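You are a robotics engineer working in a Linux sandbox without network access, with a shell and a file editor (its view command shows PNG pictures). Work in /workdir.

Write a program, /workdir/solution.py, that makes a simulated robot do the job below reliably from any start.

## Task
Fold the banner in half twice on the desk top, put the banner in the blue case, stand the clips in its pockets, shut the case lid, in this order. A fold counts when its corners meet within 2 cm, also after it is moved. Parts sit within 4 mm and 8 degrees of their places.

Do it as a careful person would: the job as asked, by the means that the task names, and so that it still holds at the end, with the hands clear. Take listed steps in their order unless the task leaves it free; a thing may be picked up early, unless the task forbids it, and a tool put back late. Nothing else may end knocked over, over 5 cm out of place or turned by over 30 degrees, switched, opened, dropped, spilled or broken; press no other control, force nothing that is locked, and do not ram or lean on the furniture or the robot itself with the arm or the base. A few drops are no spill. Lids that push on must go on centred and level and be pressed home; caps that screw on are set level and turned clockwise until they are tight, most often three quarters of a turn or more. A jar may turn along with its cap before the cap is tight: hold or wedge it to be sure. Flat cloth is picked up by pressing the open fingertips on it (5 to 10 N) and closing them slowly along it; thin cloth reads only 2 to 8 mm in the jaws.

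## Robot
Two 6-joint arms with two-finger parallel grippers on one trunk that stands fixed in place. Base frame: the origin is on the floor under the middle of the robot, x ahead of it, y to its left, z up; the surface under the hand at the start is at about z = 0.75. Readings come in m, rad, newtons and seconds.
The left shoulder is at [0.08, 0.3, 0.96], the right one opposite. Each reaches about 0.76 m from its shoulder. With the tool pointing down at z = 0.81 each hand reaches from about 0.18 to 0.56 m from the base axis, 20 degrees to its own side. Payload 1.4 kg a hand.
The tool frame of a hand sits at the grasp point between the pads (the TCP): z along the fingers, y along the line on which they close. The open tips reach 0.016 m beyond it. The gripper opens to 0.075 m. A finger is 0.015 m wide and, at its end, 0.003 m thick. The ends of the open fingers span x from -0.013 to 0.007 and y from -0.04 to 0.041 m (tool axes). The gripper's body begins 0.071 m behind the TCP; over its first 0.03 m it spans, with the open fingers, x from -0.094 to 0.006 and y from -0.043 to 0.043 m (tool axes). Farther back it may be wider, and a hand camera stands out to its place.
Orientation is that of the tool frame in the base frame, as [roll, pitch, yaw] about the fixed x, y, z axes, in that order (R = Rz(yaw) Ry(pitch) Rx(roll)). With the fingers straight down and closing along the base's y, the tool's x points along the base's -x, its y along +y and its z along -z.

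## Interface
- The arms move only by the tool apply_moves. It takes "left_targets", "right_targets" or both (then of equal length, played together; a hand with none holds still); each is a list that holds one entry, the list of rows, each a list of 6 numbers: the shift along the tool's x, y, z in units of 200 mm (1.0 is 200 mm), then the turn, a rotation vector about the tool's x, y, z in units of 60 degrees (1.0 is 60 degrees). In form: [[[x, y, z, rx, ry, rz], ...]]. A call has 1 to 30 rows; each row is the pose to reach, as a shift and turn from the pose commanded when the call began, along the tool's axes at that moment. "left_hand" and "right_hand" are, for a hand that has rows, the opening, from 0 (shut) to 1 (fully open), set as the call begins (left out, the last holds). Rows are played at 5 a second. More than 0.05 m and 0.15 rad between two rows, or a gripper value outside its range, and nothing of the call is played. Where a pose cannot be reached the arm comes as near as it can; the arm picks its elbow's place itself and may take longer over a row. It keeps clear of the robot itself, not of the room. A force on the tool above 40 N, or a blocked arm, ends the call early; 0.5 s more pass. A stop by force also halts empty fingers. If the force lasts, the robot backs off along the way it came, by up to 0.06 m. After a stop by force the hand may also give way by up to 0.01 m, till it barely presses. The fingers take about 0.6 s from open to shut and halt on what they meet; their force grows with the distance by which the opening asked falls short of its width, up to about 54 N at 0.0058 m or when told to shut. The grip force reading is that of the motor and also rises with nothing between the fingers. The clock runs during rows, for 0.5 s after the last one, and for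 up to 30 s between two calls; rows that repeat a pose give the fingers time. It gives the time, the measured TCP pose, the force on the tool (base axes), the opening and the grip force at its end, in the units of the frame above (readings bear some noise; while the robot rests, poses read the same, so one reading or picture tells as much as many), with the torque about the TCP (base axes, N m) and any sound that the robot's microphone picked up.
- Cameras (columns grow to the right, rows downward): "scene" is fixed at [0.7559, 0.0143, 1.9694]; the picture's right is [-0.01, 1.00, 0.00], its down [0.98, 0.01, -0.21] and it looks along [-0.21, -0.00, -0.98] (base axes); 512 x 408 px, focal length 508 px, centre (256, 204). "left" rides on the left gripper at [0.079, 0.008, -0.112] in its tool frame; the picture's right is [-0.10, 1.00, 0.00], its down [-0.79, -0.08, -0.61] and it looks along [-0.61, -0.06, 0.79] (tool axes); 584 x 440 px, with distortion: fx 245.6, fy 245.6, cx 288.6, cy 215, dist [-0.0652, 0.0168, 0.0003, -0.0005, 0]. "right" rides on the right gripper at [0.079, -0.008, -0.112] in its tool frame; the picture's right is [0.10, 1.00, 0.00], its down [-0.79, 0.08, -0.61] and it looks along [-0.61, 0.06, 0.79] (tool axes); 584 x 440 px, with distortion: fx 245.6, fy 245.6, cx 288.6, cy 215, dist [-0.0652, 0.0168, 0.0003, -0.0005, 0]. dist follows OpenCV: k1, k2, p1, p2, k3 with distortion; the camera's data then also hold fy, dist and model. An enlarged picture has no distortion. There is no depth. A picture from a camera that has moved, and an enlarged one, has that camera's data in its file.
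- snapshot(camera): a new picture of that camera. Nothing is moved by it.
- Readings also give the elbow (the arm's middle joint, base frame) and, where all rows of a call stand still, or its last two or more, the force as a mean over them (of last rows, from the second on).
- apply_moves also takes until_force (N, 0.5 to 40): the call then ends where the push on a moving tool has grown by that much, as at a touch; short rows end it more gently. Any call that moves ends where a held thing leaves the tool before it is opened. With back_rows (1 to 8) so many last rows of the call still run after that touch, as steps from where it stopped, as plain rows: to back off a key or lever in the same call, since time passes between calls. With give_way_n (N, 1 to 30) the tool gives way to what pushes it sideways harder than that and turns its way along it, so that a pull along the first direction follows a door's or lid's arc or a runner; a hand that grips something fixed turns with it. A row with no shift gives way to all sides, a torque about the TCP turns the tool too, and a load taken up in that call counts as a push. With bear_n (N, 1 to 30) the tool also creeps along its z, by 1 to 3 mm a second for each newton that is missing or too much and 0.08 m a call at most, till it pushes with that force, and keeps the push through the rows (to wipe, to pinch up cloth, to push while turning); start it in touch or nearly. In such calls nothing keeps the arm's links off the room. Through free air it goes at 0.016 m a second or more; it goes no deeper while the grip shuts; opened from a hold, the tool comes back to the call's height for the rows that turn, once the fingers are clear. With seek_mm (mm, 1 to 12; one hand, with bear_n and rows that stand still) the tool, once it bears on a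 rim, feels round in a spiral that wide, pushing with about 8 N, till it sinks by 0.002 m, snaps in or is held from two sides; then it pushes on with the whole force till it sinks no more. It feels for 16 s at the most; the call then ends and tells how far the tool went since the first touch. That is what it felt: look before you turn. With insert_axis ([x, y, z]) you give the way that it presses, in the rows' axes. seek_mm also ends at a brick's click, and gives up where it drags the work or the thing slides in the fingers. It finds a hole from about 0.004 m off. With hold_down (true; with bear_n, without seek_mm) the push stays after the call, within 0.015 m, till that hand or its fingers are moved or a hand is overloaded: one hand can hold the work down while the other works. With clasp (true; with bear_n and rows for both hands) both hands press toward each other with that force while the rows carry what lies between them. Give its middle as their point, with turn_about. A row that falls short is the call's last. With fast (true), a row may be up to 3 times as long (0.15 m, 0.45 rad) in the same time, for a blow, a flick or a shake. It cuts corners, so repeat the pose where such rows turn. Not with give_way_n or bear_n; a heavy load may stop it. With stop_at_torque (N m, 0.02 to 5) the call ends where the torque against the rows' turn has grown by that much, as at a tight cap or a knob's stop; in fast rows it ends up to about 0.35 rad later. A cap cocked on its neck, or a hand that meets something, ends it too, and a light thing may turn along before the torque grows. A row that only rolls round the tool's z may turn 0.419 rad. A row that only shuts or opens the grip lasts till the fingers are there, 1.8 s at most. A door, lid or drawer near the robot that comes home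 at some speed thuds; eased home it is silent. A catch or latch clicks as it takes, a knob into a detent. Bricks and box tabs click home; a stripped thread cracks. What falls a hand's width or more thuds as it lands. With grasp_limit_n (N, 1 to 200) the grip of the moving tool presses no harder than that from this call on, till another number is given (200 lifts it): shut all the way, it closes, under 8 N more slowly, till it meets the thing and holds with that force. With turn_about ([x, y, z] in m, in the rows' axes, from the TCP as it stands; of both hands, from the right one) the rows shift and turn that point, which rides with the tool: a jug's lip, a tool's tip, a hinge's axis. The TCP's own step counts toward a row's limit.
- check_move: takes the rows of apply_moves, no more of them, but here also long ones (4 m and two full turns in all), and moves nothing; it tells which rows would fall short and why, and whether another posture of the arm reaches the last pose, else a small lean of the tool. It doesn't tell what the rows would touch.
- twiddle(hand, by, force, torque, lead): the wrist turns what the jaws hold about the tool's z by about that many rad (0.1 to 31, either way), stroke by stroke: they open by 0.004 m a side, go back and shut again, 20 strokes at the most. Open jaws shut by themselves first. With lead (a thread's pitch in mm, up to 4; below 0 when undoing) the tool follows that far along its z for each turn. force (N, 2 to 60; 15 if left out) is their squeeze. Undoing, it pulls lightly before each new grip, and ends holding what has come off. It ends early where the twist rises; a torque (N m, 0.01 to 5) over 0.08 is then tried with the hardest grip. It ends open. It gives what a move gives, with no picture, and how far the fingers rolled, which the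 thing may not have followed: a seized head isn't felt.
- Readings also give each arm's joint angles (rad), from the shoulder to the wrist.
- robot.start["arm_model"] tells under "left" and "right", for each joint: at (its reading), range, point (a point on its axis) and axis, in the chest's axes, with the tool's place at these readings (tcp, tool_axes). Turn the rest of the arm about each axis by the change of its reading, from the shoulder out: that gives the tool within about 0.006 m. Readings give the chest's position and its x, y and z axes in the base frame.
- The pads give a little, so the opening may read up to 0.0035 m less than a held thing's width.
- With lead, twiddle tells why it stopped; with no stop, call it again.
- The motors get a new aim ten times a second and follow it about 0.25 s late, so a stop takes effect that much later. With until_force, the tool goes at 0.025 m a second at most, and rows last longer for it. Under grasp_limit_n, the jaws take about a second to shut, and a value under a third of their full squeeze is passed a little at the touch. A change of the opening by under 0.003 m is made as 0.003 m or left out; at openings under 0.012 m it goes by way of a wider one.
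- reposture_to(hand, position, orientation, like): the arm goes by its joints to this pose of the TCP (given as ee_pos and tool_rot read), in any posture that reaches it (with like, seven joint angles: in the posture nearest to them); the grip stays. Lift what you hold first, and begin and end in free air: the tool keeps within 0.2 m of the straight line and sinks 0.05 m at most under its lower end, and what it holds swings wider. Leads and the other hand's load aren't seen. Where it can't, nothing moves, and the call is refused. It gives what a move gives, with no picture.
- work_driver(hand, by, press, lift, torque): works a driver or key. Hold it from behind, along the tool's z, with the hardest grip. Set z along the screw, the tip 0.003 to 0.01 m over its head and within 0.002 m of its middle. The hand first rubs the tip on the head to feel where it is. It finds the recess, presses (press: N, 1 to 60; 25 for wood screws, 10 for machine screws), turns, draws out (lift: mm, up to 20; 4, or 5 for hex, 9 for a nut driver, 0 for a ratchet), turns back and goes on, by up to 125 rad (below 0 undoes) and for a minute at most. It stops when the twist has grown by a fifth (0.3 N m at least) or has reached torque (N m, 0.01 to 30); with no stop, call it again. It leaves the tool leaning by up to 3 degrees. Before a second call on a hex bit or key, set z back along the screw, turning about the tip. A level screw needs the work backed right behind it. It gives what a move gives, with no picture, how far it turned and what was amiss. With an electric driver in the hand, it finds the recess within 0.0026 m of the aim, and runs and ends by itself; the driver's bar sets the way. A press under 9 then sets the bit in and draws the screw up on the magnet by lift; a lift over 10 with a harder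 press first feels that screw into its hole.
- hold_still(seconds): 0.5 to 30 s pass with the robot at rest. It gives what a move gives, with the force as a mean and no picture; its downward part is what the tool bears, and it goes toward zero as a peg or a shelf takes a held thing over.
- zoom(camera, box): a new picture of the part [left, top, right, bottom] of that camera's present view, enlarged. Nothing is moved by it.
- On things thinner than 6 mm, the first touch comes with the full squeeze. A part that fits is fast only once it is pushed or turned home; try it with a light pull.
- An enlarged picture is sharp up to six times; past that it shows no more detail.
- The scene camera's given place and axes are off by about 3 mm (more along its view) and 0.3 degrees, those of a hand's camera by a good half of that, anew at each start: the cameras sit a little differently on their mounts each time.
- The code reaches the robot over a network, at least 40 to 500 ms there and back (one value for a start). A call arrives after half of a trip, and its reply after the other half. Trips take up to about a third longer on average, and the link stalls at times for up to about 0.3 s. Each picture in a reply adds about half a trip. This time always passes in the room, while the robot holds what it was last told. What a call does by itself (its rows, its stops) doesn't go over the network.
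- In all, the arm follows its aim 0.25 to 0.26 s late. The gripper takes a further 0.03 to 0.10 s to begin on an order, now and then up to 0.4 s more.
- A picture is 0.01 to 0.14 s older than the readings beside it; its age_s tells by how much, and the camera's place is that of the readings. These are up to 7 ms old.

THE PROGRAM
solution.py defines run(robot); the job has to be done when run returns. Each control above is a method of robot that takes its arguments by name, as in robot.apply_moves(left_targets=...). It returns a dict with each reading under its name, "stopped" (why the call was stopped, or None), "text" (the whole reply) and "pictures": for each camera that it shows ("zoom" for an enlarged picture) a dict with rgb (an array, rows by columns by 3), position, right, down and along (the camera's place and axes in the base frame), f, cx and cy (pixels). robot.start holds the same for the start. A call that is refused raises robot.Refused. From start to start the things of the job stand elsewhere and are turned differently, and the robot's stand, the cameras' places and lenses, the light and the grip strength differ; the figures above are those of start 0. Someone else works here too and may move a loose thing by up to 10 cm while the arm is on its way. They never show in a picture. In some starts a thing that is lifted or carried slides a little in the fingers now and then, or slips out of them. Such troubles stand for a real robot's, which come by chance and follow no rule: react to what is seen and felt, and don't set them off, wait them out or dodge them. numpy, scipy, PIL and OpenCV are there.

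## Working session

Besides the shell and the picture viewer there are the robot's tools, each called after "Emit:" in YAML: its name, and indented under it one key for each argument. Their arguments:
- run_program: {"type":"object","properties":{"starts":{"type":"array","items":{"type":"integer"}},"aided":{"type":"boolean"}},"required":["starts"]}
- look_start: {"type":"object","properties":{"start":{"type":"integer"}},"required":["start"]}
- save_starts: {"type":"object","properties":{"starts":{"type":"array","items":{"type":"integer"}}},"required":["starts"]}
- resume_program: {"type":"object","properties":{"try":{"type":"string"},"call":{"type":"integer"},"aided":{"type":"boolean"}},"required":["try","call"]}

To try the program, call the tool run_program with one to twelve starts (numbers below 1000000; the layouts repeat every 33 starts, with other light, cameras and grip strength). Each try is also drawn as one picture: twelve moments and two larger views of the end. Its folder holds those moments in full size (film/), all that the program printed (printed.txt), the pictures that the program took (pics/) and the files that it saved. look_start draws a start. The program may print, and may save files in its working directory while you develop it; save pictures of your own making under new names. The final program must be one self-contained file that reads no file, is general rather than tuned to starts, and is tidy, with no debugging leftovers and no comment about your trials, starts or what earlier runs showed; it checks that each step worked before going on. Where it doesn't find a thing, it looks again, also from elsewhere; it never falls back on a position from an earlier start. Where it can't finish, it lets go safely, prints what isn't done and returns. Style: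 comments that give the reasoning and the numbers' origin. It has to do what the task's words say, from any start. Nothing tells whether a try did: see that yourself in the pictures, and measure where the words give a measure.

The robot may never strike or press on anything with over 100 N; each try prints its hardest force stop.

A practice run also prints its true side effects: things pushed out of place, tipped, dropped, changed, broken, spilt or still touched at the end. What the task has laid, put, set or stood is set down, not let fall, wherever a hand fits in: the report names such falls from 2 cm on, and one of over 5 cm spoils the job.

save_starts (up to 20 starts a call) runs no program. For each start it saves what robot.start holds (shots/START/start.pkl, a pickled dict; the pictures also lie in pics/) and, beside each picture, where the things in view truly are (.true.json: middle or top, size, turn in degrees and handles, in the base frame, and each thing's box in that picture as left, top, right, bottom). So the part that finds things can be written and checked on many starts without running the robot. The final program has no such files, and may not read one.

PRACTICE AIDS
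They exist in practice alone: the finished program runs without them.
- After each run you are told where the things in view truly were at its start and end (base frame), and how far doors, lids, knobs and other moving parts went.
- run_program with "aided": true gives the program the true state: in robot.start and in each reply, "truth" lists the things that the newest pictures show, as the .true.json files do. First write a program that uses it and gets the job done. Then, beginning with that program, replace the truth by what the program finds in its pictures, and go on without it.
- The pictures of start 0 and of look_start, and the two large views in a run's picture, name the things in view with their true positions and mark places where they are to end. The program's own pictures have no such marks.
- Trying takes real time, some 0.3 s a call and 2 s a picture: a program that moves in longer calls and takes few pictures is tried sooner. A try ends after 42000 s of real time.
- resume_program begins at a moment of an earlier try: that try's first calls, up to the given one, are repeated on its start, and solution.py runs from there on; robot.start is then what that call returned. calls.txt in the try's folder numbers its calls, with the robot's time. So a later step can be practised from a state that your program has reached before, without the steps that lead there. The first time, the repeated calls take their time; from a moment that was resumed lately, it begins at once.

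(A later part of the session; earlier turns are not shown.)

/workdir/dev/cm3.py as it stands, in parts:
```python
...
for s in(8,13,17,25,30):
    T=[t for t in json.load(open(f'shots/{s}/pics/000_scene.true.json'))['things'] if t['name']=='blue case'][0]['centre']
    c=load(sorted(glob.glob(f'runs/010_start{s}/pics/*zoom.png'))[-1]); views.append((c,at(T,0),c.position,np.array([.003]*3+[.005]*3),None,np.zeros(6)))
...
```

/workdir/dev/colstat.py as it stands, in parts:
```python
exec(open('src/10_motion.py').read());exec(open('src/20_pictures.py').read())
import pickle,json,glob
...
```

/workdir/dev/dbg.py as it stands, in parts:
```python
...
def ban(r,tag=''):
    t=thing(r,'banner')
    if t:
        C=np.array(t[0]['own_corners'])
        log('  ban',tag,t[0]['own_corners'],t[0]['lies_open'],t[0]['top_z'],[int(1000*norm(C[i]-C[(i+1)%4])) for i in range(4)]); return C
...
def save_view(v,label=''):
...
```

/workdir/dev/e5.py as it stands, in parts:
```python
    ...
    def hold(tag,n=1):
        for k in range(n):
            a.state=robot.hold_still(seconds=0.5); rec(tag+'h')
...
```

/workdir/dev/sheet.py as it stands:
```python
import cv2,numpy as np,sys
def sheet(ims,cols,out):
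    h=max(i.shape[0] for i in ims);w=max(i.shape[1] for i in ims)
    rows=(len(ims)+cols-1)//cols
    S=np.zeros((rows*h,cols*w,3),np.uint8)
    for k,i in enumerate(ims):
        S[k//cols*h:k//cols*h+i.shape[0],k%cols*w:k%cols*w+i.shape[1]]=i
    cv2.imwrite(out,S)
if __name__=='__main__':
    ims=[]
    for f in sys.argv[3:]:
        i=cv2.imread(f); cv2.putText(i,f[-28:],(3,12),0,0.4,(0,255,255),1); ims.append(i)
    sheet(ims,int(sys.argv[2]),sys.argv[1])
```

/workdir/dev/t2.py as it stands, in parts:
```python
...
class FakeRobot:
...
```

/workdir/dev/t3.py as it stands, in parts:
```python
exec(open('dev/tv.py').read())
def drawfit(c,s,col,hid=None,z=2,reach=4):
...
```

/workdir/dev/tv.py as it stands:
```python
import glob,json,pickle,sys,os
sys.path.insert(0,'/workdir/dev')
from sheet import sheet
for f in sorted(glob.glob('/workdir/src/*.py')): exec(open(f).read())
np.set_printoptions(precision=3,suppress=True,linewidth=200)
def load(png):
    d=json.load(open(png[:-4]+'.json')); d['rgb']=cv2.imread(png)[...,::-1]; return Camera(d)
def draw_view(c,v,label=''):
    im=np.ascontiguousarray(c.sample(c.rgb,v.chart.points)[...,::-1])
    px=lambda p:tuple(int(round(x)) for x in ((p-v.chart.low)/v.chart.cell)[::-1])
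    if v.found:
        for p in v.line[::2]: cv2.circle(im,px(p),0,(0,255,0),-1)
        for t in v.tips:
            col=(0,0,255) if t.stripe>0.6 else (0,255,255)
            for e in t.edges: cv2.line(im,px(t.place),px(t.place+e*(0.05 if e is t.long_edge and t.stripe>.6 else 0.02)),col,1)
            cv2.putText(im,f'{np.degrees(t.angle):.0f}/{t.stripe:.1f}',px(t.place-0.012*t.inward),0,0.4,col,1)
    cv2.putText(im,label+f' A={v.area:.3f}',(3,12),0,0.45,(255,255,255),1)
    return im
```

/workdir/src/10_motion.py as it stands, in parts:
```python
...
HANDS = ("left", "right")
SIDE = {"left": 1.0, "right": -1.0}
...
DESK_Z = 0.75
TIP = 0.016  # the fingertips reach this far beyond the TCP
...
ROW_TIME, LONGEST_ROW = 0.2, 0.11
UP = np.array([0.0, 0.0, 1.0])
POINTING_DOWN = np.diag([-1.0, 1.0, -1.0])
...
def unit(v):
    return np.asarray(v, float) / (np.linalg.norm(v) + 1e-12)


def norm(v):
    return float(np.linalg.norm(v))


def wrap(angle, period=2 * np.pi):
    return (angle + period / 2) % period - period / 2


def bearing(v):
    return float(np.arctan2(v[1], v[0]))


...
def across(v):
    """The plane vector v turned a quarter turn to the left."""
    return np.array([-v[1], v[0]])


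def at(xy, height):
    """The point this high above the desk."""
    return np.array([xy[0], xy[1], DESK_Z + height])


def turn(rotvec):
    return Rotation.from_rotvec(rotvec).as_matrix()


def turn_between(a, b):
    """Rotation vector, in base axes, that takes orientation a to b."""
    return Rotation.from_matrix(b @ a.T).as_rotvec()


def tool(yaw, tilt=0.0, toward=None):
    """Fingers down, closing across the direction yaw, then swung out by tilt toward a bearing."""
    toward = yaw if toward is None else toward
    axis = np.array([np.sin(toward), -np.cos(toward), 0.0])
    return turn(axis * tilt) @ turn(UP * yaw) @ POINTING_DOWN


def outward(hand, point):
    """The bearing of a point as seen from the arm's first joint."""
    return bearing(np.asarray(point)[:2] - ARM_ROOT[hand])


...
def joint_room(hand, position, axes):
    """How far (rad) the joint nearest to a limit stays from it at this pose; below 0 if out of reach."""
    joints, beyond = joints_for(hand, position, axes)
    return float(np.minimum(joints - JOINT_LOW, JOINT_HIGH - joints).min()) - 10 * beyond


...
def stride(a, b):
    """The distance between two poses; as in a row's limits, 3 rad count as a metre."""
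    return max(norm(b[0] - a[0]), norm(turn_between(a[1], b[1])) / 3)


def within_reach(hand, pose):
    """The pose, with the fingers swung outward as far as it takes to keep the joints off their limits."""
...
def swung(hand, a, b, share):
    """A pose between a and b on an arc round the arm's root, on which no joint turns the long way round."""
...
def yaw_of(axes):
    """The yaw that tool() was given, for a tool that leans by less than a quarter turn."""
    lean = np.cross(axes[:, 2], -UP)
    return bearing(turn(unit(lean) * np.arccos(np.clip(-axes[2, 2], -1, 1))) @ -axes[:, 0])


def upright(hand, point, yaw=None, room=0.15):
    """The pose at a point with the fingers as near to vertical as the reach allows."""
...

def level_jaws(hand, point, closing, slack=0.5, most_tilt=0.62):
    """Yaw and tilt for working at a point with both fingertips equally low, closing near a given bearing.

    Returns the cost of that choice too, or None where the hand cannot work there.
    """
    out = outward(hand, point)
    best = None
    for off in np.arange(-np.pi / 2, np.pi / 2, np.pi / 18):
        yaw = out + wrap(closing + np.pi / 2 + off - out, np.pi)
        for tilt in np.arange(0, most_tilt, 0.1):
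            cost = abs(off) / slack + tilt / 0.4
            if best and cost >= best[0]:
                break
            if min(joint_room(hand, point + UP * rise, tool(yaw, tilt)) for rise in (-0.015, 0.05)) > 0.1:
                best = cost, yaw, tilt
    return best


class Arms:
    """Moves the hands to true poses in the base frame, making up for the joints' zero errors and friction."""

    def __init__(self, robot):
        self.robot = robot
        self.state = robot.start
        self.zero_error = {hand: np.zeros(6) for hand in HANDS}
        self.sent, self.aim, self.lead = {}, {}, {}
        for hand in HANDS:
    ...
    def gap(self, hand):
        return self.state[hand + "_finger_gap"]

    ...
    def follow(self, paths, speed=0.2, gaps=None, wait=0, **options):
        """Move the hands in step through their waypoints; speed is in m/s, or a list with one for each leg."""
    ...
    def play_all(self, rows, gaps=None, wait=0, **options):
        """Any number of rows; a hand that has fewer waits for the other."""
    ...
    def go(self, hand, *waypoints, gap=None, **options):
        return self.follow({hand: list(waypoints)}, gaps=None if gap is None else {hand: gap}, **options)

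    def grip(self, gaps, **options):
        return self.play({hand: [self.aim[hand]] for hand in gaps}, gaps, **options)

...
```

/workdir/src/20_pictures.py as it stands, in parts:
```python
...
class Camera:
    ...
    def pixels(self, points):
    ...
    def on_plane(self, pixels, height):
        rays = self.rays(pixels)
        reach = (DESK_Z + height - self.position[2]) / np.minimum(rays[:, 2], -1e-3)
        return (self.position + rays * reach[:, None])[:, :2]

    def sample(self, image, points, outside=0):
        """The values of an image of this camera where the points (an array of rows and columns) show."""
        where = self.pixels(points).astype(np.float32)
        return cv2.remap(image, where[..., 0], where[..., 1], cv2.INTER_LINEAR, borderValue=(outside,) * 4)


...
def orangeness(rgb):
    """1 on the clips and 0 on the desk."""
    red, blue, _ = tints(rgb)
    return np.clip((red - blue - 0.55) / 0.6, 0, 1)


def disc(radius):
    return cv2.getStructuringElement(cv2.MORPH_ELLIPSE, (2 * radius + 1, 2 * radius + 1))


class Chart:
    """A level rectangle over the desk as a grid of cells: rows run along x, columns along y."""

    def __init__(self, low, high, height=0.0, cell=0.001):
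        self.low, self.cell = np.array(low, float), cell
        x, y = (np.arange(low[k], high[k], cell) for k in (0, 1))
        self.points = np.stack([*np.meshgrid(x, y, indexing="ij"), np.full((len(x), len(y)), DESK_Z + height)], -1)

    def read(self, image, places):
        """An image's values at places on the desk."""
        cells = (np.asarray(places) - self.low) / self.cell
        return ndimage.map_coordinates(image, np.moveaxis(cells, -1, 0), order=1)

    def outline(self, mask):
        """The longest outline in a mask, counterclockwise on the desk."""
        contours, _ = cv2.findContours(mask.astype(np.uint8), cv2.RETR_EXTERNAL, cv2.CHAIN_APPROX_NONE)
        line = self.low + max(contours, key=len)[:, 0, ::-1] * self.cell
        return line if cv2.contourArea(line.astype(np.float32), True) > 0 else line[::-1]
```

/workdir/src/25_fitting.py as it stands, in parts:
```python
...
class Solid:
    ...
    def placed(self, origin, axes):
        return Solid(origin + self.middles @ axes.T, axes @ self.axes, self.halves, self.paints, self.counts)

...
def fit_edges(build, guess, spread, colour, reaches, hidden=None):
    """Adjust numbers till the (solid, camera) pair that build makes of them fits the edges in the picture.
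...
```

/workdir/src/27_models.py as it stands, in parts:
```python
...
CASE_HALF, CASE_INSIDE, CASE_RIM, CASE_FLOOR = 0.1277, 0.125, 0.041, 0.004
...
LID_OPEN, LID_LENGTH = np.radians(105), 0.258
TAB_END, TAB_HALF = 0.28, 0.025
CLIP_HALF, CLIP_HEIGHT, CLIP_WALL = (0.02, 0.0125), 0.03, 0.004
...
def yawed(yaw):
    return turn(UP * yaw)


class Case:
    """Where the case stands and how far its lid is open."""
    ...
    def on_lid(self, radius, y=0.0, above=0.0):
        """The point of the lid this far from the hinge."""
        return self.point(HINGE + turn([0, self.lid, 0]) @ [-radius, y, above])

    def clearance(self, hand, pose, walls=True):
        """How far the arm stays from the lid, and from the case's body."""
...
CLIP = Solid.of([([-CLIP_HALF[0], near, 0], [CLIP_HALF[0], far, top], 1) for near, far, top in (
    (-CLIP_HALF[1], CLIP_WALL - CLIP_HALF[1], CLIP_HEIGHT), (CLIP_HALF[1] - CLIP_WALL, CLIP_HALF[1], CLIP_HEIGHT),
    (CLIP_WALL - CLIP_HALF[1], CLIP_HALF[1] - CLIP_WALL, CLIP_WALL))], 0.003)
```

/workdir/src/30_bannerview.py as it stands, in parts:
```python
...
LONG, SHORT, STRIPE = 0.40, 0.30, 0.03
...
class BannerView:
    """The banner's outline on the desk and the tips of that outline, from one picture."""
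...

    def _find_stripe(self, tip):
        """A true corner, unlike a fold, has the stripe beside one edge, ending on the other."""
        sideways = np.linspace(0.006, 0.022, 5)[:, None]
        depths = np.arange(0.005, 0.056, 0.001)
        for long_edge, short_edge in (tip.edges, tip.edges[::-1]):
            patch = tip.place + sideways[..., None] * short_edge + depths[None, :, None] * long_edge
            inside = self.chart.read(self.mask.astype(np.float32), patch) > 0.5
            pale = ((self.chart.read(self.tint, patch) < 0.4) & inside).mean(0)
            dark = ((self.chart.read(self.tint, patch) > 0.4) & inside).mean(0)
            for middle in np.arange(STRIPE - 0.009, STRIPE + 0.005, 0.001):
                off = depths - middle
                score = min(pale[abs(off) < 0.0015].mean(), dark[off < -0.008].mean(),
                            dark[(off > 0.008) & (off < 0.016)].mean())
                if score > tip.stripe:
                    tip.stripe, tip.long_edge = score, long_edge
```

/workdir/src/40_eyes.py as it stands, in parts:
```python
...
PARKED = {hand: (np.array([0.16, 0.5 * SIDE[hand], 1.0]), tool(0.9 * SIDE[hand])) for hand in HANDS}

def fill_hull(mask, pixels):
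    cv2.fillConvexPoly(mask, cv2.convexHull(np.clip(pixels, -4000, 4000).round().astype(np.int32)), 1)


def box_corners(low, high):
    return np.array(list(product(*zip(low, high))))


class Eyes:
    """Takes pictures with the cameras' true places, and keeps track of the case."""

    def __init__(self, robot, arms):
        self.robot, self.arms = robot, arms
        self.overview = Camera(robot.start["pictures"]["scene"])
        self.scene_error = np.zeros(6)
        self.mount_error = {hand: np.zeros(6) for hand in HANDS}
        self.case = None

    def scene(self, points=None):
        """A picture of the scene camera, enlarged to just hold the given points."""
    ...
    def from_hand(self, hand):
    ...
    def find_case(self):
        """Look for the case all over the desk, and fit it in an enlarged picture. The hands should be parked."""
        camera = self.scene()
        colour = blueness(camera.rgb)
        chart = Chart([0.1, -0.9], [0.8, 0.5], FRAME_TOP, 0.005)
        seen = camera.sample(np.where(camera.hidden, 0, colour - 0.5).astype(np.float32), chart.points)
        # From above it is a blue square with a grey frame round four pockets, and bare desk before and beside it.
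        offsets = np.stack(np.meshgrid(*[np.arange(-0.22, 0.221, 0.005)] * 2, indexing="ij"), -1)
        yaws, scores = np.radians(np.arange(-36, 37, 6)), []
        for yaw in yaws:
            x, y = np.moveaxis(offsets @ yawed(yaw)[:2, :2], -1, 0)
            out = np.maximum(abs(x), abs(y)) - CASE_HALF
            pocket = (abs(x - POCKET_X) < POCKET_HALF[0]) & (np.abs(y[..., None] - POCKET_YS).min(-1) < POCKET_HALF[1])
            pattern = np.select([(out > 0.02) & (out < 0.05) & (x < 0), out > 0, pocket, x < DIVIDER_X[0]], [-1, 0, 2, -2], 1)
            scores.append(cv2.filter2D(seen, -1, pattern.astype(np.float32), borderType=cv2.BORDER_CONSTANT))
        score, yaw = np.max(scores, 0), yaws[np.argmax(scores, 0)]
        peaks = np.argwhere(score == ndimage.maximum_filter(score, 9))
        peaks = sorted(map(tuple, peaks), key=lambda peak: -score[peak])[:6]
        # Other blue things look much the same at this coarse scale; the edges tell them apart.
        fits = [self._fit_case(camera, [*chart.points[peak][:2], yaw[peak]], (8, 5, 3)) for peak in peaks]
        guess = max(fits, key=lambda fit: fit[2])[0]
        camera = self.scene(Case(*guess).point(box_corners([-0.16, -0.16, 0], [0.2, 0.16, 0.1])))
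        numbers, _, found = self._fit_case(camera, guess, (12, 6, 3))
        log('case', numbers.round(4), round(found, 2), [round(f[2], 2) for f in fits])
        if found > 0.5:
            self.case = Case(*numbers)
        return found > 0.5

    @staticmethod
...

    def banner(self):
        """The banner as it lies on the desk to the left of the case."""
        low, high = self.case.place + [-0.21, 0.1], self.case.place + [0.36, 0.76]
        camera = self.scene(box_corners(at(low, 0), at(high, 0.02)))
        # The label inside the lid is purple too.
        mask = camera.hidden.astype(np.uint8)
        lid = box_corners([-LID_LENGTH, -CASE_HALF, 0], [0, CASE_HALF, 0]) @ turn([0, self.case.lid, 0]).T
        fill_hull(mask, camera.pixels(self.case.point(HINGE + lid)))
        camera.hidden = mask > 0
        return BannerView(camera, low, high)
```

```bash
cd /workdir; cat > src/35_clipview.py <<'E'
# ---------------------------------------------------------------------------------------------
# Seeing the clips
# ---------------------------------------------------------------------------------------------


class Clip:
    """Where a clip stands on the desk; its yaw is that of its length, and counts up to half a turn."""

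    def __init__(self, x, y, yaw, foot=0.0):
        self.place, self.yaw, self.foot = np.array([x, y]), yaw, foot

    def solid(self):
        return CLIP.placed(at(self.place, self.foot), yawed(self.yaw))

    def corners(self):
        half = np.array([*CLIP_HALF, CLIP_HEIGHT])
        return at(self.place, self.foot) + box_corners(half * [-1, -1, 0], half) @ yawed(self.yaw).T


def orange_patches(camera):
    """The orange patches that are about as large as a clip on the desk would show there, as (place, mask)."""
    orange = ((orangeness(camera.rgb) > 0.5) & ~camera.hidden).astype(np.uint8)
    count, labels, stats, middles = cv2.connectedComponentsWithStats(cv2.morphologyEx(orange, cv2.MORPH_CLOSE, disc(1)))
    patches = []
    for label in range(1, count):
        place = camera.on_plane(middles[label][None], CLIP_HEIGHT / 2)[0]
        expected = cv2.contourArea(cv2.convexHull(camera.pixels(Clip(*place, 0).corners()).astype(np.float32)))
        if 0.3 * expected < stats[label, cv2.CC_STAT_AREA] < 2.5 * expected:
            patches.append((place, labels == label))
    return patches


def fit_clip(camera, place, mask, foot_doubt=0.001):
    """The clip that shows as this patch, and the share of its outline that was found."""
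    def overlap(yaw):
        drawn = np.zeros(mask.shape, np.uint8)
        fill_hull(drawn, camera.pixels(Clip(*place, yaw).corners()))
        return (mask & (drawn > 0)).sum() / (mask | (drawn > 0)).sum()

    yaw = max(np.arange(0, np.pi, np.pi / 12), key=overlap)
    size = np.sqrt(mask.sum())
    numbers, _, found = fit_edges(lambda v: (Clip(*v).solid(), camera), [*place, yaw, 0], [0.01, 0.01, 0.3, foot_doubt],
                                  orangeness(camera.rgb), (max(3, size / 6), max(3, size / 12), 3), camera.hidden)
    return Clip(*numbers), found
E
python3 - <<'P'
s=open('src/40_eyes.py').read()
blk=s[s.index("def fill_hull"):s.index("class Eyes")]
s=s.replace(blk,"")
p=open('src/20_pictures.py').read()
p=p.replace("class Chart:",blk+"class Chart:")
open('src/20_pictures.py','w').write(p)
old=s[s.index("    def banner(self):"):]
new='''    def desk(self, low, high):
        """An enlarged picture of a part of the desk, in which the lid with its purple label and orange tab is masked."""
        camera = self.scene(box_corners(at(low, 0), at(high, 0.03)))
        mask = camera.hidden.astype(np.uint8)
        for length, half in ((LID_LENGTH, CASE_HALF), (TAB_END + 0.015, TAB_HALF + 0.015)):
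            corners = product((0, length), (-half, half), (-0.005, 0.005))
            fill_hull(mask, camera.pixels([self.case.on_lid(*corner) for corner in corners]))
        camera.hidden = mask > 0
        return camera

    def banner(self):
        """The banner as it lies on the desk to the left of the case."""
        low, high = self.case.place + [-0.21, 0.1], self.case.place + [0.36, 0.76]
        return BannerView(self.desk(low, high), low, high)

    def clips(self):
        """The clips that stand on the desk to the left of the case."""
        camera = self.desk(self.case.place + [-0.22, 0.13], self.case.place + [0.45, 1.0])
        fits = [fit_clip(camera, *patch) for patch in orange_patches(camera)]
        log('clips', [(c.place.round(3), round(np.degrees(c.yaw)), round(f, 2)) for c, f in fits])
        return [clip for clip, found in fits if found > 0.3]
'''
s=s.replace(old,new)
open('src/40_eyes.py','w').write(s)
P
cat > dev/t4.py <<'P'
__name__='x'
exec(open('dev/t2.py').read())
def log(*a): pass
fs=[]
for n in range(33):
    r=FakeRobot(n); a=Arms(r); e=Eyes(r,a)
    T=json.load(open(f'shots/{n}/pics/000_scene.true.json'))['things']
    l=[x for x in T if x['name']=='case lid'][0]; e.case=Case(l['pivot'][0]-.131,l['pivot'][1],0)
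    tc=[x for x in T if 'clip' in x['name']]
    out=[]
    for cam in (e.desk(e.case.place+[-0.22,0.13],e.case.place+[0.45,1.0]),e.from_hand('left')):
      o=[]
      for pl,m in orange_patches(cam):
        c,f=fit_clip(cam,pl,m)
        t=min(tc,key=lambda t:norm(t['centre'][:2]-c.place))
        o.append(f"{1000*norm(t['centre'][:2]-c.place):.0f}mm {np.degrees(wrap(c.yaw-np.radians(t['yaw']),np.pi)):.0f}d f{f:.2f}")
      out.append(o)
    print(n,out)
P
time python3 dev/t4.py
```

```text
0 [['3mm -0d f0.95', '4mm 0d f0.98', '4mm 8d f0.63'], ['3mm -1d f0.99', '8mm -1d f0.97', '16mm -1d f0.99', '14mm -1d f0.98']]
1 [['7mm -0d f0.94', '8mm 1d f0.85'], ['9mm -3d f1.00', '16mm -3d f1.00', '7mm -5d f0.96', '17mm -3d f0.94']]
2 [['6mm -1d f0.61', '7mm -8d f0.49'], ['22mm -4d f0.89', '31mm -4d f0.97', '37mm -5d f0.97']]
3 [['6mm 6d f0.58', '8mm -4d f0.64', '7mm 4d f0.93'], ['23mm 88d f0.36', '11mm -1d f0.89', '13mm -2d f1.00', '10mm -2d f0.96']]
4 [['6mm 2d f0.97', '5mm 0d f0.97', '5mm 5d f0.75', '5mm 5d f0.72'], ['9mm -2d f0.96', '12mm -2d f0.98', '7mm 58d f0.20', '22mm 70d f0.42']]
5 [['4mm -1d f0.75', '4mm -2d f0.71', '4mm -1d f0.73', '3mm -5d f0.65'], ['8mm -0d f1.00', '4mm 0d f0.99']]
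6 [['4mm 6d f0.45', '2mm -2d f0.77', '1mm 11d f0.63'], ['6mm 0d f1.00', '7mm -0d f1.00', '5mm 0d f0.94']]
7 [['4mm -4d f0.92', '5mm 8d f0.49', '6mm 2d f0.59'], ['4mm 1d f1.00', '3mm 3d f1.00']]
8 [['3mm -6d f0.77', '5mm 2d f0.98', '5mm -2d f0.72'], ['6mm 0d f1.00', '4mm 1d f1.00', '14mm 1d f0.97', '16mm 0d f0.98']]
9 [['1mm 5d f0.57', '4mm 6d f0.67'], ['5mm 4d f1.00', '6mm 3d f0.94']]
10 [['13mm -89d f0.51', '6mm -1d f0.95', '5mm 1d f0.74', '5mm 2d f0.71'], []]
11 [['9mm 2d f0.90', '8mm -1d f0.85', '8mm 0d f0.98', '8mm 0d f0.95'], ['24mm -2d f0.99', '14mm -3d f0.94', '20mm -7d f0.97']]
12 [['5mm -1d f0.98', '6mm -5d f0.69', '5mm -1d f0.75'], ['12mm -3d f1.00']]
13 [['8mm -8d f0.59', '9mm -2d f0.81', '7mm 5d f0.60', '7mm 62d f0.47'], ['20mm -4d f0.97', '25mm -3d f0.97', '28mm -4d f0.97']]
14 [['4mm 1d f0.71', '5mm -9d f0.51', '5mm -9d f0.46', '3mm 1d f0.65'], ['8mm -0d f0.99', '27mm 0d f0.88']]
15 [['4mm 1d f0.60', '11mm 40d f0.43', '5mm 1d f0.76'], ['21mm 2d f0.97']]
16 [['6mm 3d f0.75', '6mm 1d f0.95', '6mm 3d f0.76', '5mm -1d f0.90'], ['9mm -0d f0.60', '8mm 0d f0.36', '3mm 1d f1.00', '6mm 1d f0.98']]
17 [['6mm -3d f0.61', '5mm 1d f0.58', '4mm -6d f0.73', '6mm 2d f0.78'], ['9mm -4d f0.79', '9mm -3d f0.96', '12mm -4d f1.00']]
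18 [['6mm -5d f0.69', '7mm -9d f0.71', '6mm 1d f0.58'], ['4mm -0d f1.00', '4mm 0d f1.00', '5mm 0d f0.99', '5mm 1d f0.98']]
19 [['15mm 80d f0.41', '8mm 3d f0.69', '7mm 1d f0.55'], ['8mm 5d f0.99', '1mm 5d f1.00', '15mm -62d f0.39']]
20 [['8mm -1d f0.70', '6mm -2d f0.75', '6mm -1d f0.95', '3mm 7d f0.81'], ['15mm -3d f0.97', '13mm -0d f0.96']]
21 [['3mm 1d f0.64', '3mm -3d f0.54'], ['2mm -2d f1.00', '7mm -2d f1.00', '5mm -2d f1.00']]
22 [['4mm 1d f0.89', '4mm 1d f0.69', '4mm -5d f0.60', '4mm -2d f0.74'], ['11mm -1d f0.97']]
23 [['4mm 2d f0.81', '6mm -0d f0.67', '3mm 3d f0.67', '6mm 0d f0.77'], ['13mm 3d f1.00', '19mm 2d f0.98']]
24 [['5mm 1d f0.61', '7mm -1d f0.74', '5mm 1d f0.75'], ['10mm -0d f0.98', '8mm 0d f1.00', '10mm 1d f0.94']]
25 [['5mm -2d f0.96', '4mm -1d f0.89', '4mm -0d f0.92', '5mm 3d f0.88'], ['6mm -2d f1.00', '10mm -1d f0.99', '9mm -50d f0.43']]
26 [['7mm 4d f0.74', '8mm 6d f0.75', '9mm 17d f0.66', '12mm 2d f0.59'], ['14mm -6d f1.00', '2mm -6d f1.00']]
27 [['5mm -1d f0.52', '9mm 40d f0.38', '4mm -3d f0.71', '3mm -2d f0.78'], ['13mm 22d f0.73', '13mm 0d f0.99']]
28 [['6mm 3d f0.86', '4mm 7d f0.51', '5mm 7d f0.47', '6mm -3d f0.80'], ['10mm 2d f0.99']]
29 [['7mm -2d f0.57', '7mm -0d f0.78', '7mm 4d f0.70', '8mm 2d f0.84'], ['10mm 2d f1.00', '7mm 3d f0.99', '16mm 4d f0.98']]
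30 [['3mm 1d f0.78', '3mm -0d f0.76', '4mm -0d f0.75', '3mm 12d f0.41'], ['11mm -2d f0.84']]
31 [['6mm 1d f0.95', '6mm 8d f0.79', '5mm 2d f0.66', '5mm 1d f0.74'], ['16mm 0d f1.00']]
32 [['3mm -1d f0.87', '3mm -7d f0.75', '4mm -3d f0.70', '4mm 2d f0.73'], ['19mm -2d f0.92', '21mm 24d f0.44', '35mm 57d f0.38']]
real	0m6.292s
user	0m6.221s
sys	0m0.257s
```

```bash
cd /workdir; cat > /tmp/r.py <<'P'
exec(open('dev/tv.py').read())
ims=[]
for s in (4,5,16,17,29,0,7,13,15,24,22,2):
    c=load(f'shots/{s}/pics/000_scene.png')
    T=json.load(open(f'shots/{s}/pics/000_scene.true.json'))['things']
    l=[x for x in T if x['name']=='case lid'][0]; p=np.array([l['pivot'][0]-.131,l['pivot'][1]])
    ch=Chart(p+[-0.25,-0.45],p+[0.5,1.2],0,0.0025)
    im=np.ascontiguousarray(c.sample(c.rgb,ch.points)[...,::-1])
    for y in (0.19,0.6,0.75,0.93): cv2.line(im,(int((y+.45)/.0025),0),(int((y+.45)/.0025),300),(0,255,0),1)
    cv2.putText(im,str(s),(3,14),0,0.5,(0,255,255),1); ims.append(im[:300,:660])
cv2.imwrite('v/a.png',np.vstack([np.hstack(ims[k:k+3]) for k in range(0,12,3)]))
P
python3 /tmp/r.py
```

```text
(no output)
```

View /workdir/v/a.png

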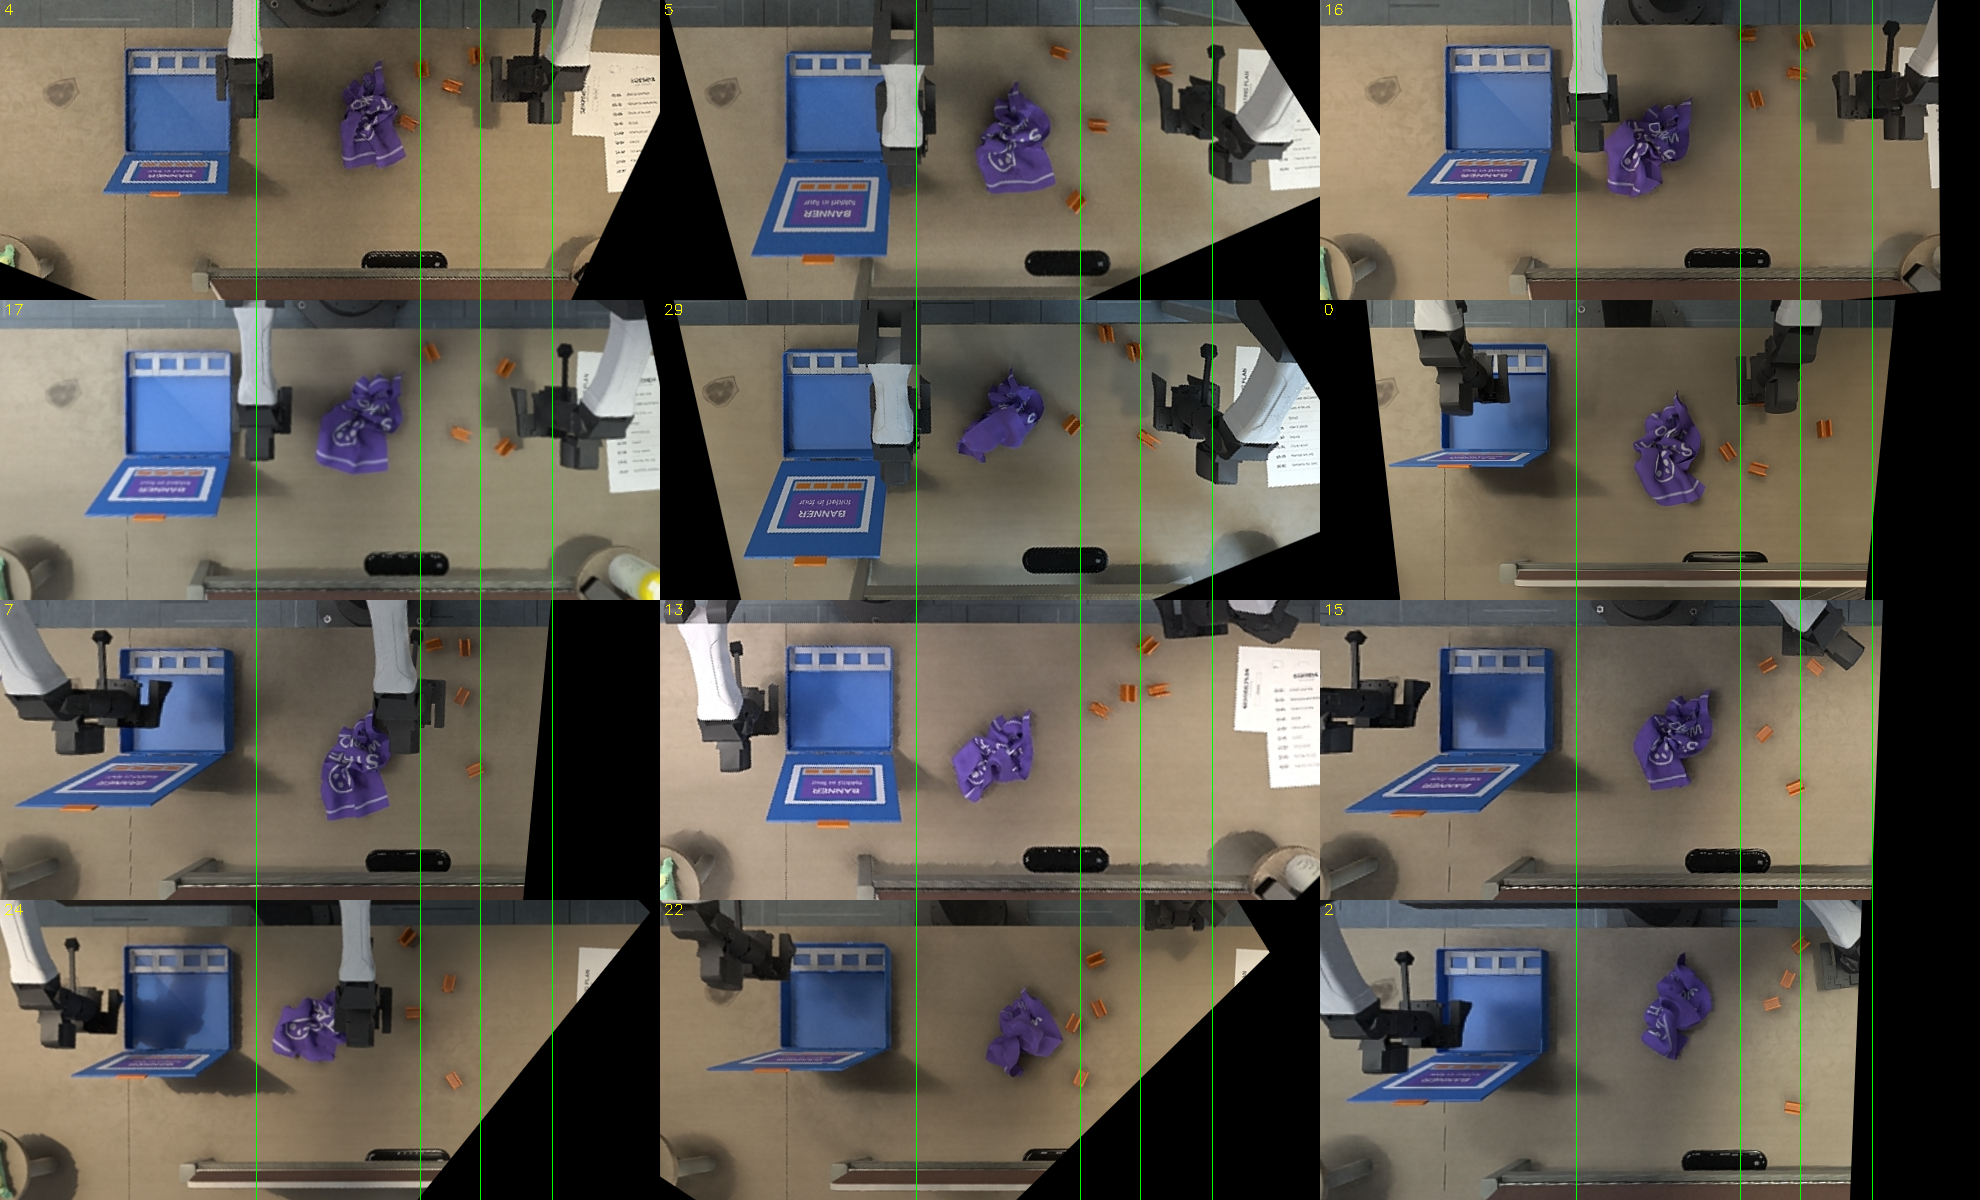

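```bash
cd /workdir; cat > src/48_crew.py <<'E'
# ---------------------------------------------------------------------------------------------
# Getting about
# ---------------------------------------------------------------------------------------------

TRAVEL_HEIGHT = 0.14  # of the TCP, clear of the case's walls, the clips and the crumpled banner


def raised(pose, by):
    return pose[0] + UP * by, pose[1]


class Crew:
    """Arms and eyes together: what every step of the job builds on."""

    def __init__(self, arms, eyes):
        self.arms, self.eyes = arms, eyes

    @property
    def case(self):
        return self.eyes.case

    @property
    def edge(self):
        """The desk's near edge, which the case stands a little way behind."""
        return self.eyes.first_case.place[0] - 0.175

    def route(self, hand, goal, height):
        """Rows to a goal: up, round and down, drawn back toward the robot as far as the open lid requires."""
        start = self.arms.aim[hand]

        def aloft(pose, back):
            point = np.append(pose[0][:2], max(pose[0][2], DESK_Z + height))
            if back == 0:
                return within_reach(hand, (point, pose[1]))
            point[0] = max(point[0] - back, min(point[0], 0.28))
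            return upright(hand, point, yaw_of(pose[1]))

        def leg(a, b, speed, between=blend):
            count = int(np.ceil(stride(a, b) / (ROW_TIME * speed) - 0.01))
            return [within_reach(hand, between(a, b, step / count)) for step in range(1, count + 1)]

        best, most = None, -np.inf
        enough = min(0.035, *(self.case.clearance(hand, pose, walls=False) - 0.003 for pose in (start, goal)))
        for back in (0, 0.06, 0.12, 0.2, 0.3):
            corners = [start, aloft(start, 0), aloft(start, back), aloft(goal, back), aloft(goal, 0), goal]
            # The arm trails its rows and so cuts corners, which matters most on the way up and down.
            rows = leg(*corners[0:2], 0.22) + leg(*corners[1:3], 0.3)
            rows += leg(*corners[2:4], 0.42, lambda a, b, share: swung(hand, a, b, share))
            rows += leg(*corners[3:5], 0.3) + leg(*corners[4:6], 0.18) + [goal]
            room = min(self.case.clearance(hand, pose, walls=False) for pose in rows)
            if room > most:
                best, most = rows, room
            if room >= enough:
                break
        if most < 0.015: log('TIGHT ROUTE', hand, round(most, 3), round(enough, 3))
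        return best

    def travel(self, goals, gap=None, height=TRAVEL_HEIGHT, wait=0):
        rows = {hand: self.route(hand, goal, height) for hand, goal in goals.items()}
        return self.arms.play_all(rows, None if gap is None else dict.fromkeys(goals, gap), wait)

    def park(self, hands=HANDS):
        away = {hand: PARKED[hand] for hand in hands if stride(self.arms.aim[hand], PARKED[hand]) > 0.01}
        if away:
            self.travel(away)
E
cat > src/50_cloth.py <<'E'
# ---------------------------------------------------------------------------------------------
# Handling cloth
# ---------------------------------------------------------------------------------------------

PINCH_OPENING = 0.05
PINCH_DEPTH = 0.017  # the arm gives about 0.4 N for each millimetre, so this presses with some 7 N


class Pinch:
    """A way for a hand to pinch the cloth at a place, and its cost: infinite where it cannot be done."""

    def __init__(self, case, hand, place, closing, slack=0.5, opening=PINCH_OPENING):
        self.hand, self.place, self.opening = hand, np.array(place), opening
        self.cost, self.axes = np.inf, POINTING_DOWN
        out = outward(hand, place)
        # Tilted only about the line on which they close, both fingertips are equally low.
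        for off, flip, tilt in product(np.radians(np.arange(-90, 90, 10)), (0, np.pi), np.arange(0, 0.62, 0.1)):
            yaw = out + wrap(closing + np.pi / 2 + off + flip - out)
            cost = abs(off) / slack + tilt / 0.4 + 0.2 * abs(yaw - out)
            if cost < self.cost and abs(yaw - out) < 1.85:
                axes = tool(yaw, tilt)
                poses = [(at(place, rise) - TIP * axes[:, 2], axes) for rise in (-0.015, 0.05)]
                if min(joint_room(hand, *pose) for pose in poses) > 0.1 and min(case.clearance(hand, pose) for pose in poses) > 0.012:
                    self.cost, self.axes = cost, axes

    def pose(self, rise, shift=(0, 0)):
        """The pose with the fingertips this far above the place."""
        return at(self.place + shift, rise) - TIP * self.axes[:, 2], self.axes


class ClothHands(Crew):
    """The moves that spreading, folding and stowing have in common."""

    def holds(self, hand):
        """Shut on nothing the jaws read 0; a single layer reads about 0.8 mm."""
        return self.arms.gap(hand) > 0.0004

    def pinch(self, pinches, hover=0.04):
        """Press the open fingertips on the cloth, close them slowly, and lift a little."""
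        arms = self.arms
        self.travel({p.hand: p.pose(hover) for p in pinches}, pinches[0].opening)
        arms.follow({p.hand: [p.pose(0.012)] for p in pinches}, 0.1, wait=1)
        # Going on the same way, the joints keep the same lag, so what is off here can be taken out on the way down.
        shifts = {p.hand: (p.pose(0.012)[0] - arms.pose(p.hand)[0])[:2] for p in pinches}
        arms.follow({p.hand: [p.pose(-PINCH_DEPTH, shifts[p.hand])] for p in pinches}, 0.06)
        for p in pinches: log('press',p.hand[0],p.place.round(3),'yaw',round(np.degrees(yaw_of(p.axes))),'cost',round(p.cost,1),'off',((arms.pose(p.hand)[0]-p.pose(0)[0])*1000).round(),arms.state[p.hand+'_force'])
        shut = {p.hand: 0.0 for p in pinches}
        arms.grip(shut, grasp_limit_n=30)
        arms.grip(shut, grasp_limit_n=200)
        for p in pinches: log('shut',p.hand[0],'off',((arms.pose(p.hand)[0]-p.pose(0)[0])*1000).round(),np.degrees(turn_between(p.axes,arms.pose(p.hand)[1])).round(),arms.state[p.hand+'_force'],arms.gap(p.hand))
        arms.follow({p.hand: [p.pose(0.03)] for p in pinches}, 0.15)
        log('up',[arms.gap(p.hand) for p in pinches])
        return all(self.holds(p.hand) for p in pinches)

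    def let_go(self, hands=HANDS):
        arms = self.arms
        arms.grip(dict.fromkeys(hands, 0.035))
        self.park(hands)

    def abreast(self, x, middle, span, height):
        """Poses for both hands side by side."""
        return {hand: upright(hand, at((x, middle + SIDE[hand] * span / 2), height)) for hand in HANDS}

    def carry(self, stations, speed=0.2):
        """Both hands through a list of abreast() poses. Returns whether both still hold."""
        self.arms.follow({hand: [station[hand] for station in stations] for hand in HANDS}, speed)
        return all(map(self.holds, HANDS))

    def span(self):
        return norm(self.arms.pose("left")[0] - self.arms.pose("right")[0])

    def middle_for(self, span):
        """Where the hands' middle must be for the right one to stay clear of the case."""
        return self.case.place[1] + CASE_HALF + 0.085 + span / 2

    def hang(self, expected):
        """Lift what both hands hold off the desk and draw it taut. Returns the span, or None if a hand lost it."""
        arms, x, height = self.arms, self.edge + 0.03, 0.36
        middle, span = self.middle_for(expected), min(self.span() - 0.01, expected - 0.04)
        here = np.mean([arms.aim[hand][0] for hand in HANDS], 0)
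        lifted = {hand: upright(hand, at(np.array([min(arms.aim[hand][0][0], self.edge + 0.18), arms.aim[hand][0][1]]), 0.22),
                                yaw_of(arms.aim[hand][1])) for hand in HANDS}
        if not self.carry([lifted, self.abreast(x, middle, span, height)], 0.25):
            return None
        while span < 0.52:
            span += 0.025
            if not self.carry([self.abreast(x, middle, span, height)], 0.1):
                return None
            log('stretch',round(span,3),round(self.span(),3))
            if self.span() < span - 0.016:
                break
        return self.span()

    def lay(self, span, depth):
        """Draw the hanging banner out over the desk, away from the robot; depth is how far it hangs."""
        x, middle = self.edge + 0.03, self.middle_for(span)
        stations = [(0.0, 1.1), (0.12, 0.9), (0.5, 0.5), (0.85, 0.2)]
        stations = [(out * depth, height * depth + TIP) for out, height in stations] + [(depth + 0.005, 0.03)]
        return self.carry([self.abreast(x + out, middle, span - 0.003, height) for out, height in stations])
E
cat > src/55_spread.py <<'E'


class Spreader(ClothHands):
    """Opens the heap out: by a corner, then by the diagonal, then by a long edge."""

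    def look(self):
        self.park()
        view = self.eyes.banner(); ban(self.eyes.robot.last); save_view(view)
        log('view',round(view.area,3))
        return view

    def pinch_at(self, hand, tip, inset=0.025):
        """A blunt tip is gathered from its point inward; a narrow one is simply taken between the fingers."""
        closing = bearing(tip.inward) + (np.pi / 2 if tip.angle < np.radians(45) else 0)
        return Pinch(self.case, hand, tip.place + inset * tip.inward, closing, slack=1.0)

    def take_diagonal(self, view):
        """Hung by a corner, the banner's lowest point is the opposite one: lay that down and take it too."""
        arms = self.arms
        choices = [(self.pinch_at("left", tip), tip) for tip in view.tips]
        pinch, tip = min(choices, key=lambda c: 0.3 * c[0].cost + c[1].angle - 5 * norm(c[1].place - view.middle))
        if pinch.cost == np.inf or not self.pinch([pinch]):
            return False
        x, y = self.edge + 0.12, max(self.case.place[1] + 0.22, -0.15)
        path = [(pinch.place, 0.3), ((x, y), 0.53), ((x, y + 0.08), 0.44), ((x, y + 0.3), 0.28), ((x, y + 0.44), 0.2)]
        arms.go("left", *[upright("left", at(*station)) for station in path], speed=0.3)
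        if not self.holds("left"):
            return False
        view = self.eyes.banner(); ban(self.eyes.robot.last); save_view(view)
        if not view.tips:
            return False
        tail = max(view.tips, key=lambda tip: norm(tip.place - arms.aim["left"][0][:2]))
        log('tail', tail.place.round(3), round(norm(at(tail.place, 0) - arms.pose("left")[0]), 3))
        pinch = self.pinch_at("right", tail)
        return pinch.cost < np.inf and self.pinch([pinch])

    def top_long_edge(self, view):
        """Laid by its diagonal the banner is two triangles, one on the other. Find the long edge of the upper one.

        Only the front is printed, so the upper triangle is the one whose apex looks like the part where both overlap.
        """
        if len(view.tips) < 3:
            return None
        right, left = (choose(view.tips, key=lambda tip: tip.place[1]) for choose in (min, max))
        along = unit(left.place - right.place)
        toward, middle = across(along), (left.place + right.place) / 2
        front_on_top = view.printed([middle - 0.14 * along + 0.03 * toward, middle + 0.14 * along + 0.03 * toward,
                                     middle + 0.14 * toward]) > 0.04
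        best, most = None, -np.inf
        for apex in view.tips:
            height, offset = (apex.place - middle) @ toward, (apex.place - middle) @ along
            if height > 0.1:
                near, far = (left, right) if offset > 0 else (right, left)
                short = unit(near.place - apex.place)
                inward = across(short) * np.sign(across(short) @ (far.place - apex.place))
                front = view.printed([apex.place + a * short + b * inward for a, b in ((0.01, 0.012), (0.09, 0.012), (0.09, 0.05), (0.01, 0.05))]) > 0.06
                worth = 1.0 * (front == front_on_top) + 5 * height - abs(apex.angle - np.pi / 2)
                log('apex', apex.place.round(3), round(height, 2), round(offset, 2), front, front_on_top, round(worth, 2))
                if worth > most:
                    best, most = ((apex, far) if offset > 0 else (far, apex)), worth
        return best

    def near_long_edge(self, view):
        """Two square tips as far apart as the banner is long, with a nearly straight outline between them."""
        best, most = None, -np.inf
        for left, right in permutations(view.tips, 2):
            way = left.place - right.place
            # Counterclockwise, the outline runs from left to right along the near side.
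            between = np.take(view.line, np.arange(left.index, left.index + (right.index - left.index) % len(view.line)), 0, mode="wrap")
            if way[1] > 0.6 * norm(way) and 0.36 < norm(way) < LONG + 0.02 and len(between) < 440:
                worth = -abs(norm(way) - LONG) / 0.02 - (abs(left.angle - np.pi / 2) + abs(right.angle - np.pi / 2)) / 0.4
                log('edge', left.place.round(3), right.place.round(3), round(norm(way), 3), len(between), round(worth, 2))
                if worth > most:
                    best, most = (left, right), worth
        return best if most > -3 else None

    def take(self, tips):
        pinches = [self.pinch_at(hand, tip) for hand, tip in zip(HANDS, tips)]
        return max(pinch.cost for pinch in pinches) < np.inf and self.pinch(pinches)

    def hang_and_lay(self, expected, depth):
        span = self.hang(expected)
        return span is not None and self.lay(span, depth)

    def spread(self, rounds=5):
        """Returns the left and right end of a long edge that lies clean, once there is one."""
        by_diagonal = False
        for _ in range(rounds):
            view = self.look()
            tips = None if by_diagonal else self.near_long_edge(view)
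            if tips and view.area > 0.6 * LONG * SHORT:
                return tips
            tips = self.top_long_edge(view) if by_diagonal else tips
            if tips:
                by_diagonal = False
                self.take(tips) and self.hang_and_lay(0.35, 0.26)
            else:
                by_diagonal = self.take_diagonal(view) and self.hang_and_lay(0.44, 0.22)
            self.let_go()
        self.look()
E
python3 - <<'P'
s=open('src/30_bannerview.py').read()
s=s.replace('''    def _find_stripe(self, tip):''','''    def printed(self, corners):
        """The share of the banner within a convex figure that is pale print."""
        figure = np.zeros(self.mask.shape, np.uint8)
        fill_hull(figure, ((np.array(corners) - self.chart.low) / self.chart.cell)[:, ::-1])
        inside = (figure & cv2.erode(self.mask.astype(np.uint8), disc(4))) > 0
        return ((self.tint < 0.35) & inside).sum() / max(inside.sum(), 1)

    def _find_stripe(self, tip):''')
open('src/30_bannerview.py','w').write(s)
s=open('src/40_eyes.py').read()
s=s.replace("        self.case = None\n","        self.case = self.first_case = None\n")
s=s.replace("            self.case = Case(*numbers)\n","            self.case = Case(*numbers)\n            self.first_case = self.first_case or self.case\n")
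s=s.replace("self.case.place + [-0.21, 0.1], self.case.place + [0.36, 0.76]","self.first_case.place + [-0.21, 0.1], self.first_case.place + [0.36, 0.76]")
s=s.replace("self.desk(self.case.place + [-0.22, 0.13], self.case.place + [0.45, 1.0])","self.desk(self.first_case.place + [-0.22, 0.13], self.first_case.place + [0.45, 1.0])")
open('src/40_eyes.py','w').write(s)
s=open('src/10_motion.py').read()
old=s[s.index("def level_jaws"):s.index("class Arms")]
s=s.replace(old,"")
open('src/10_motion.py','w').write(s)
P
```

```text
(no output)
```

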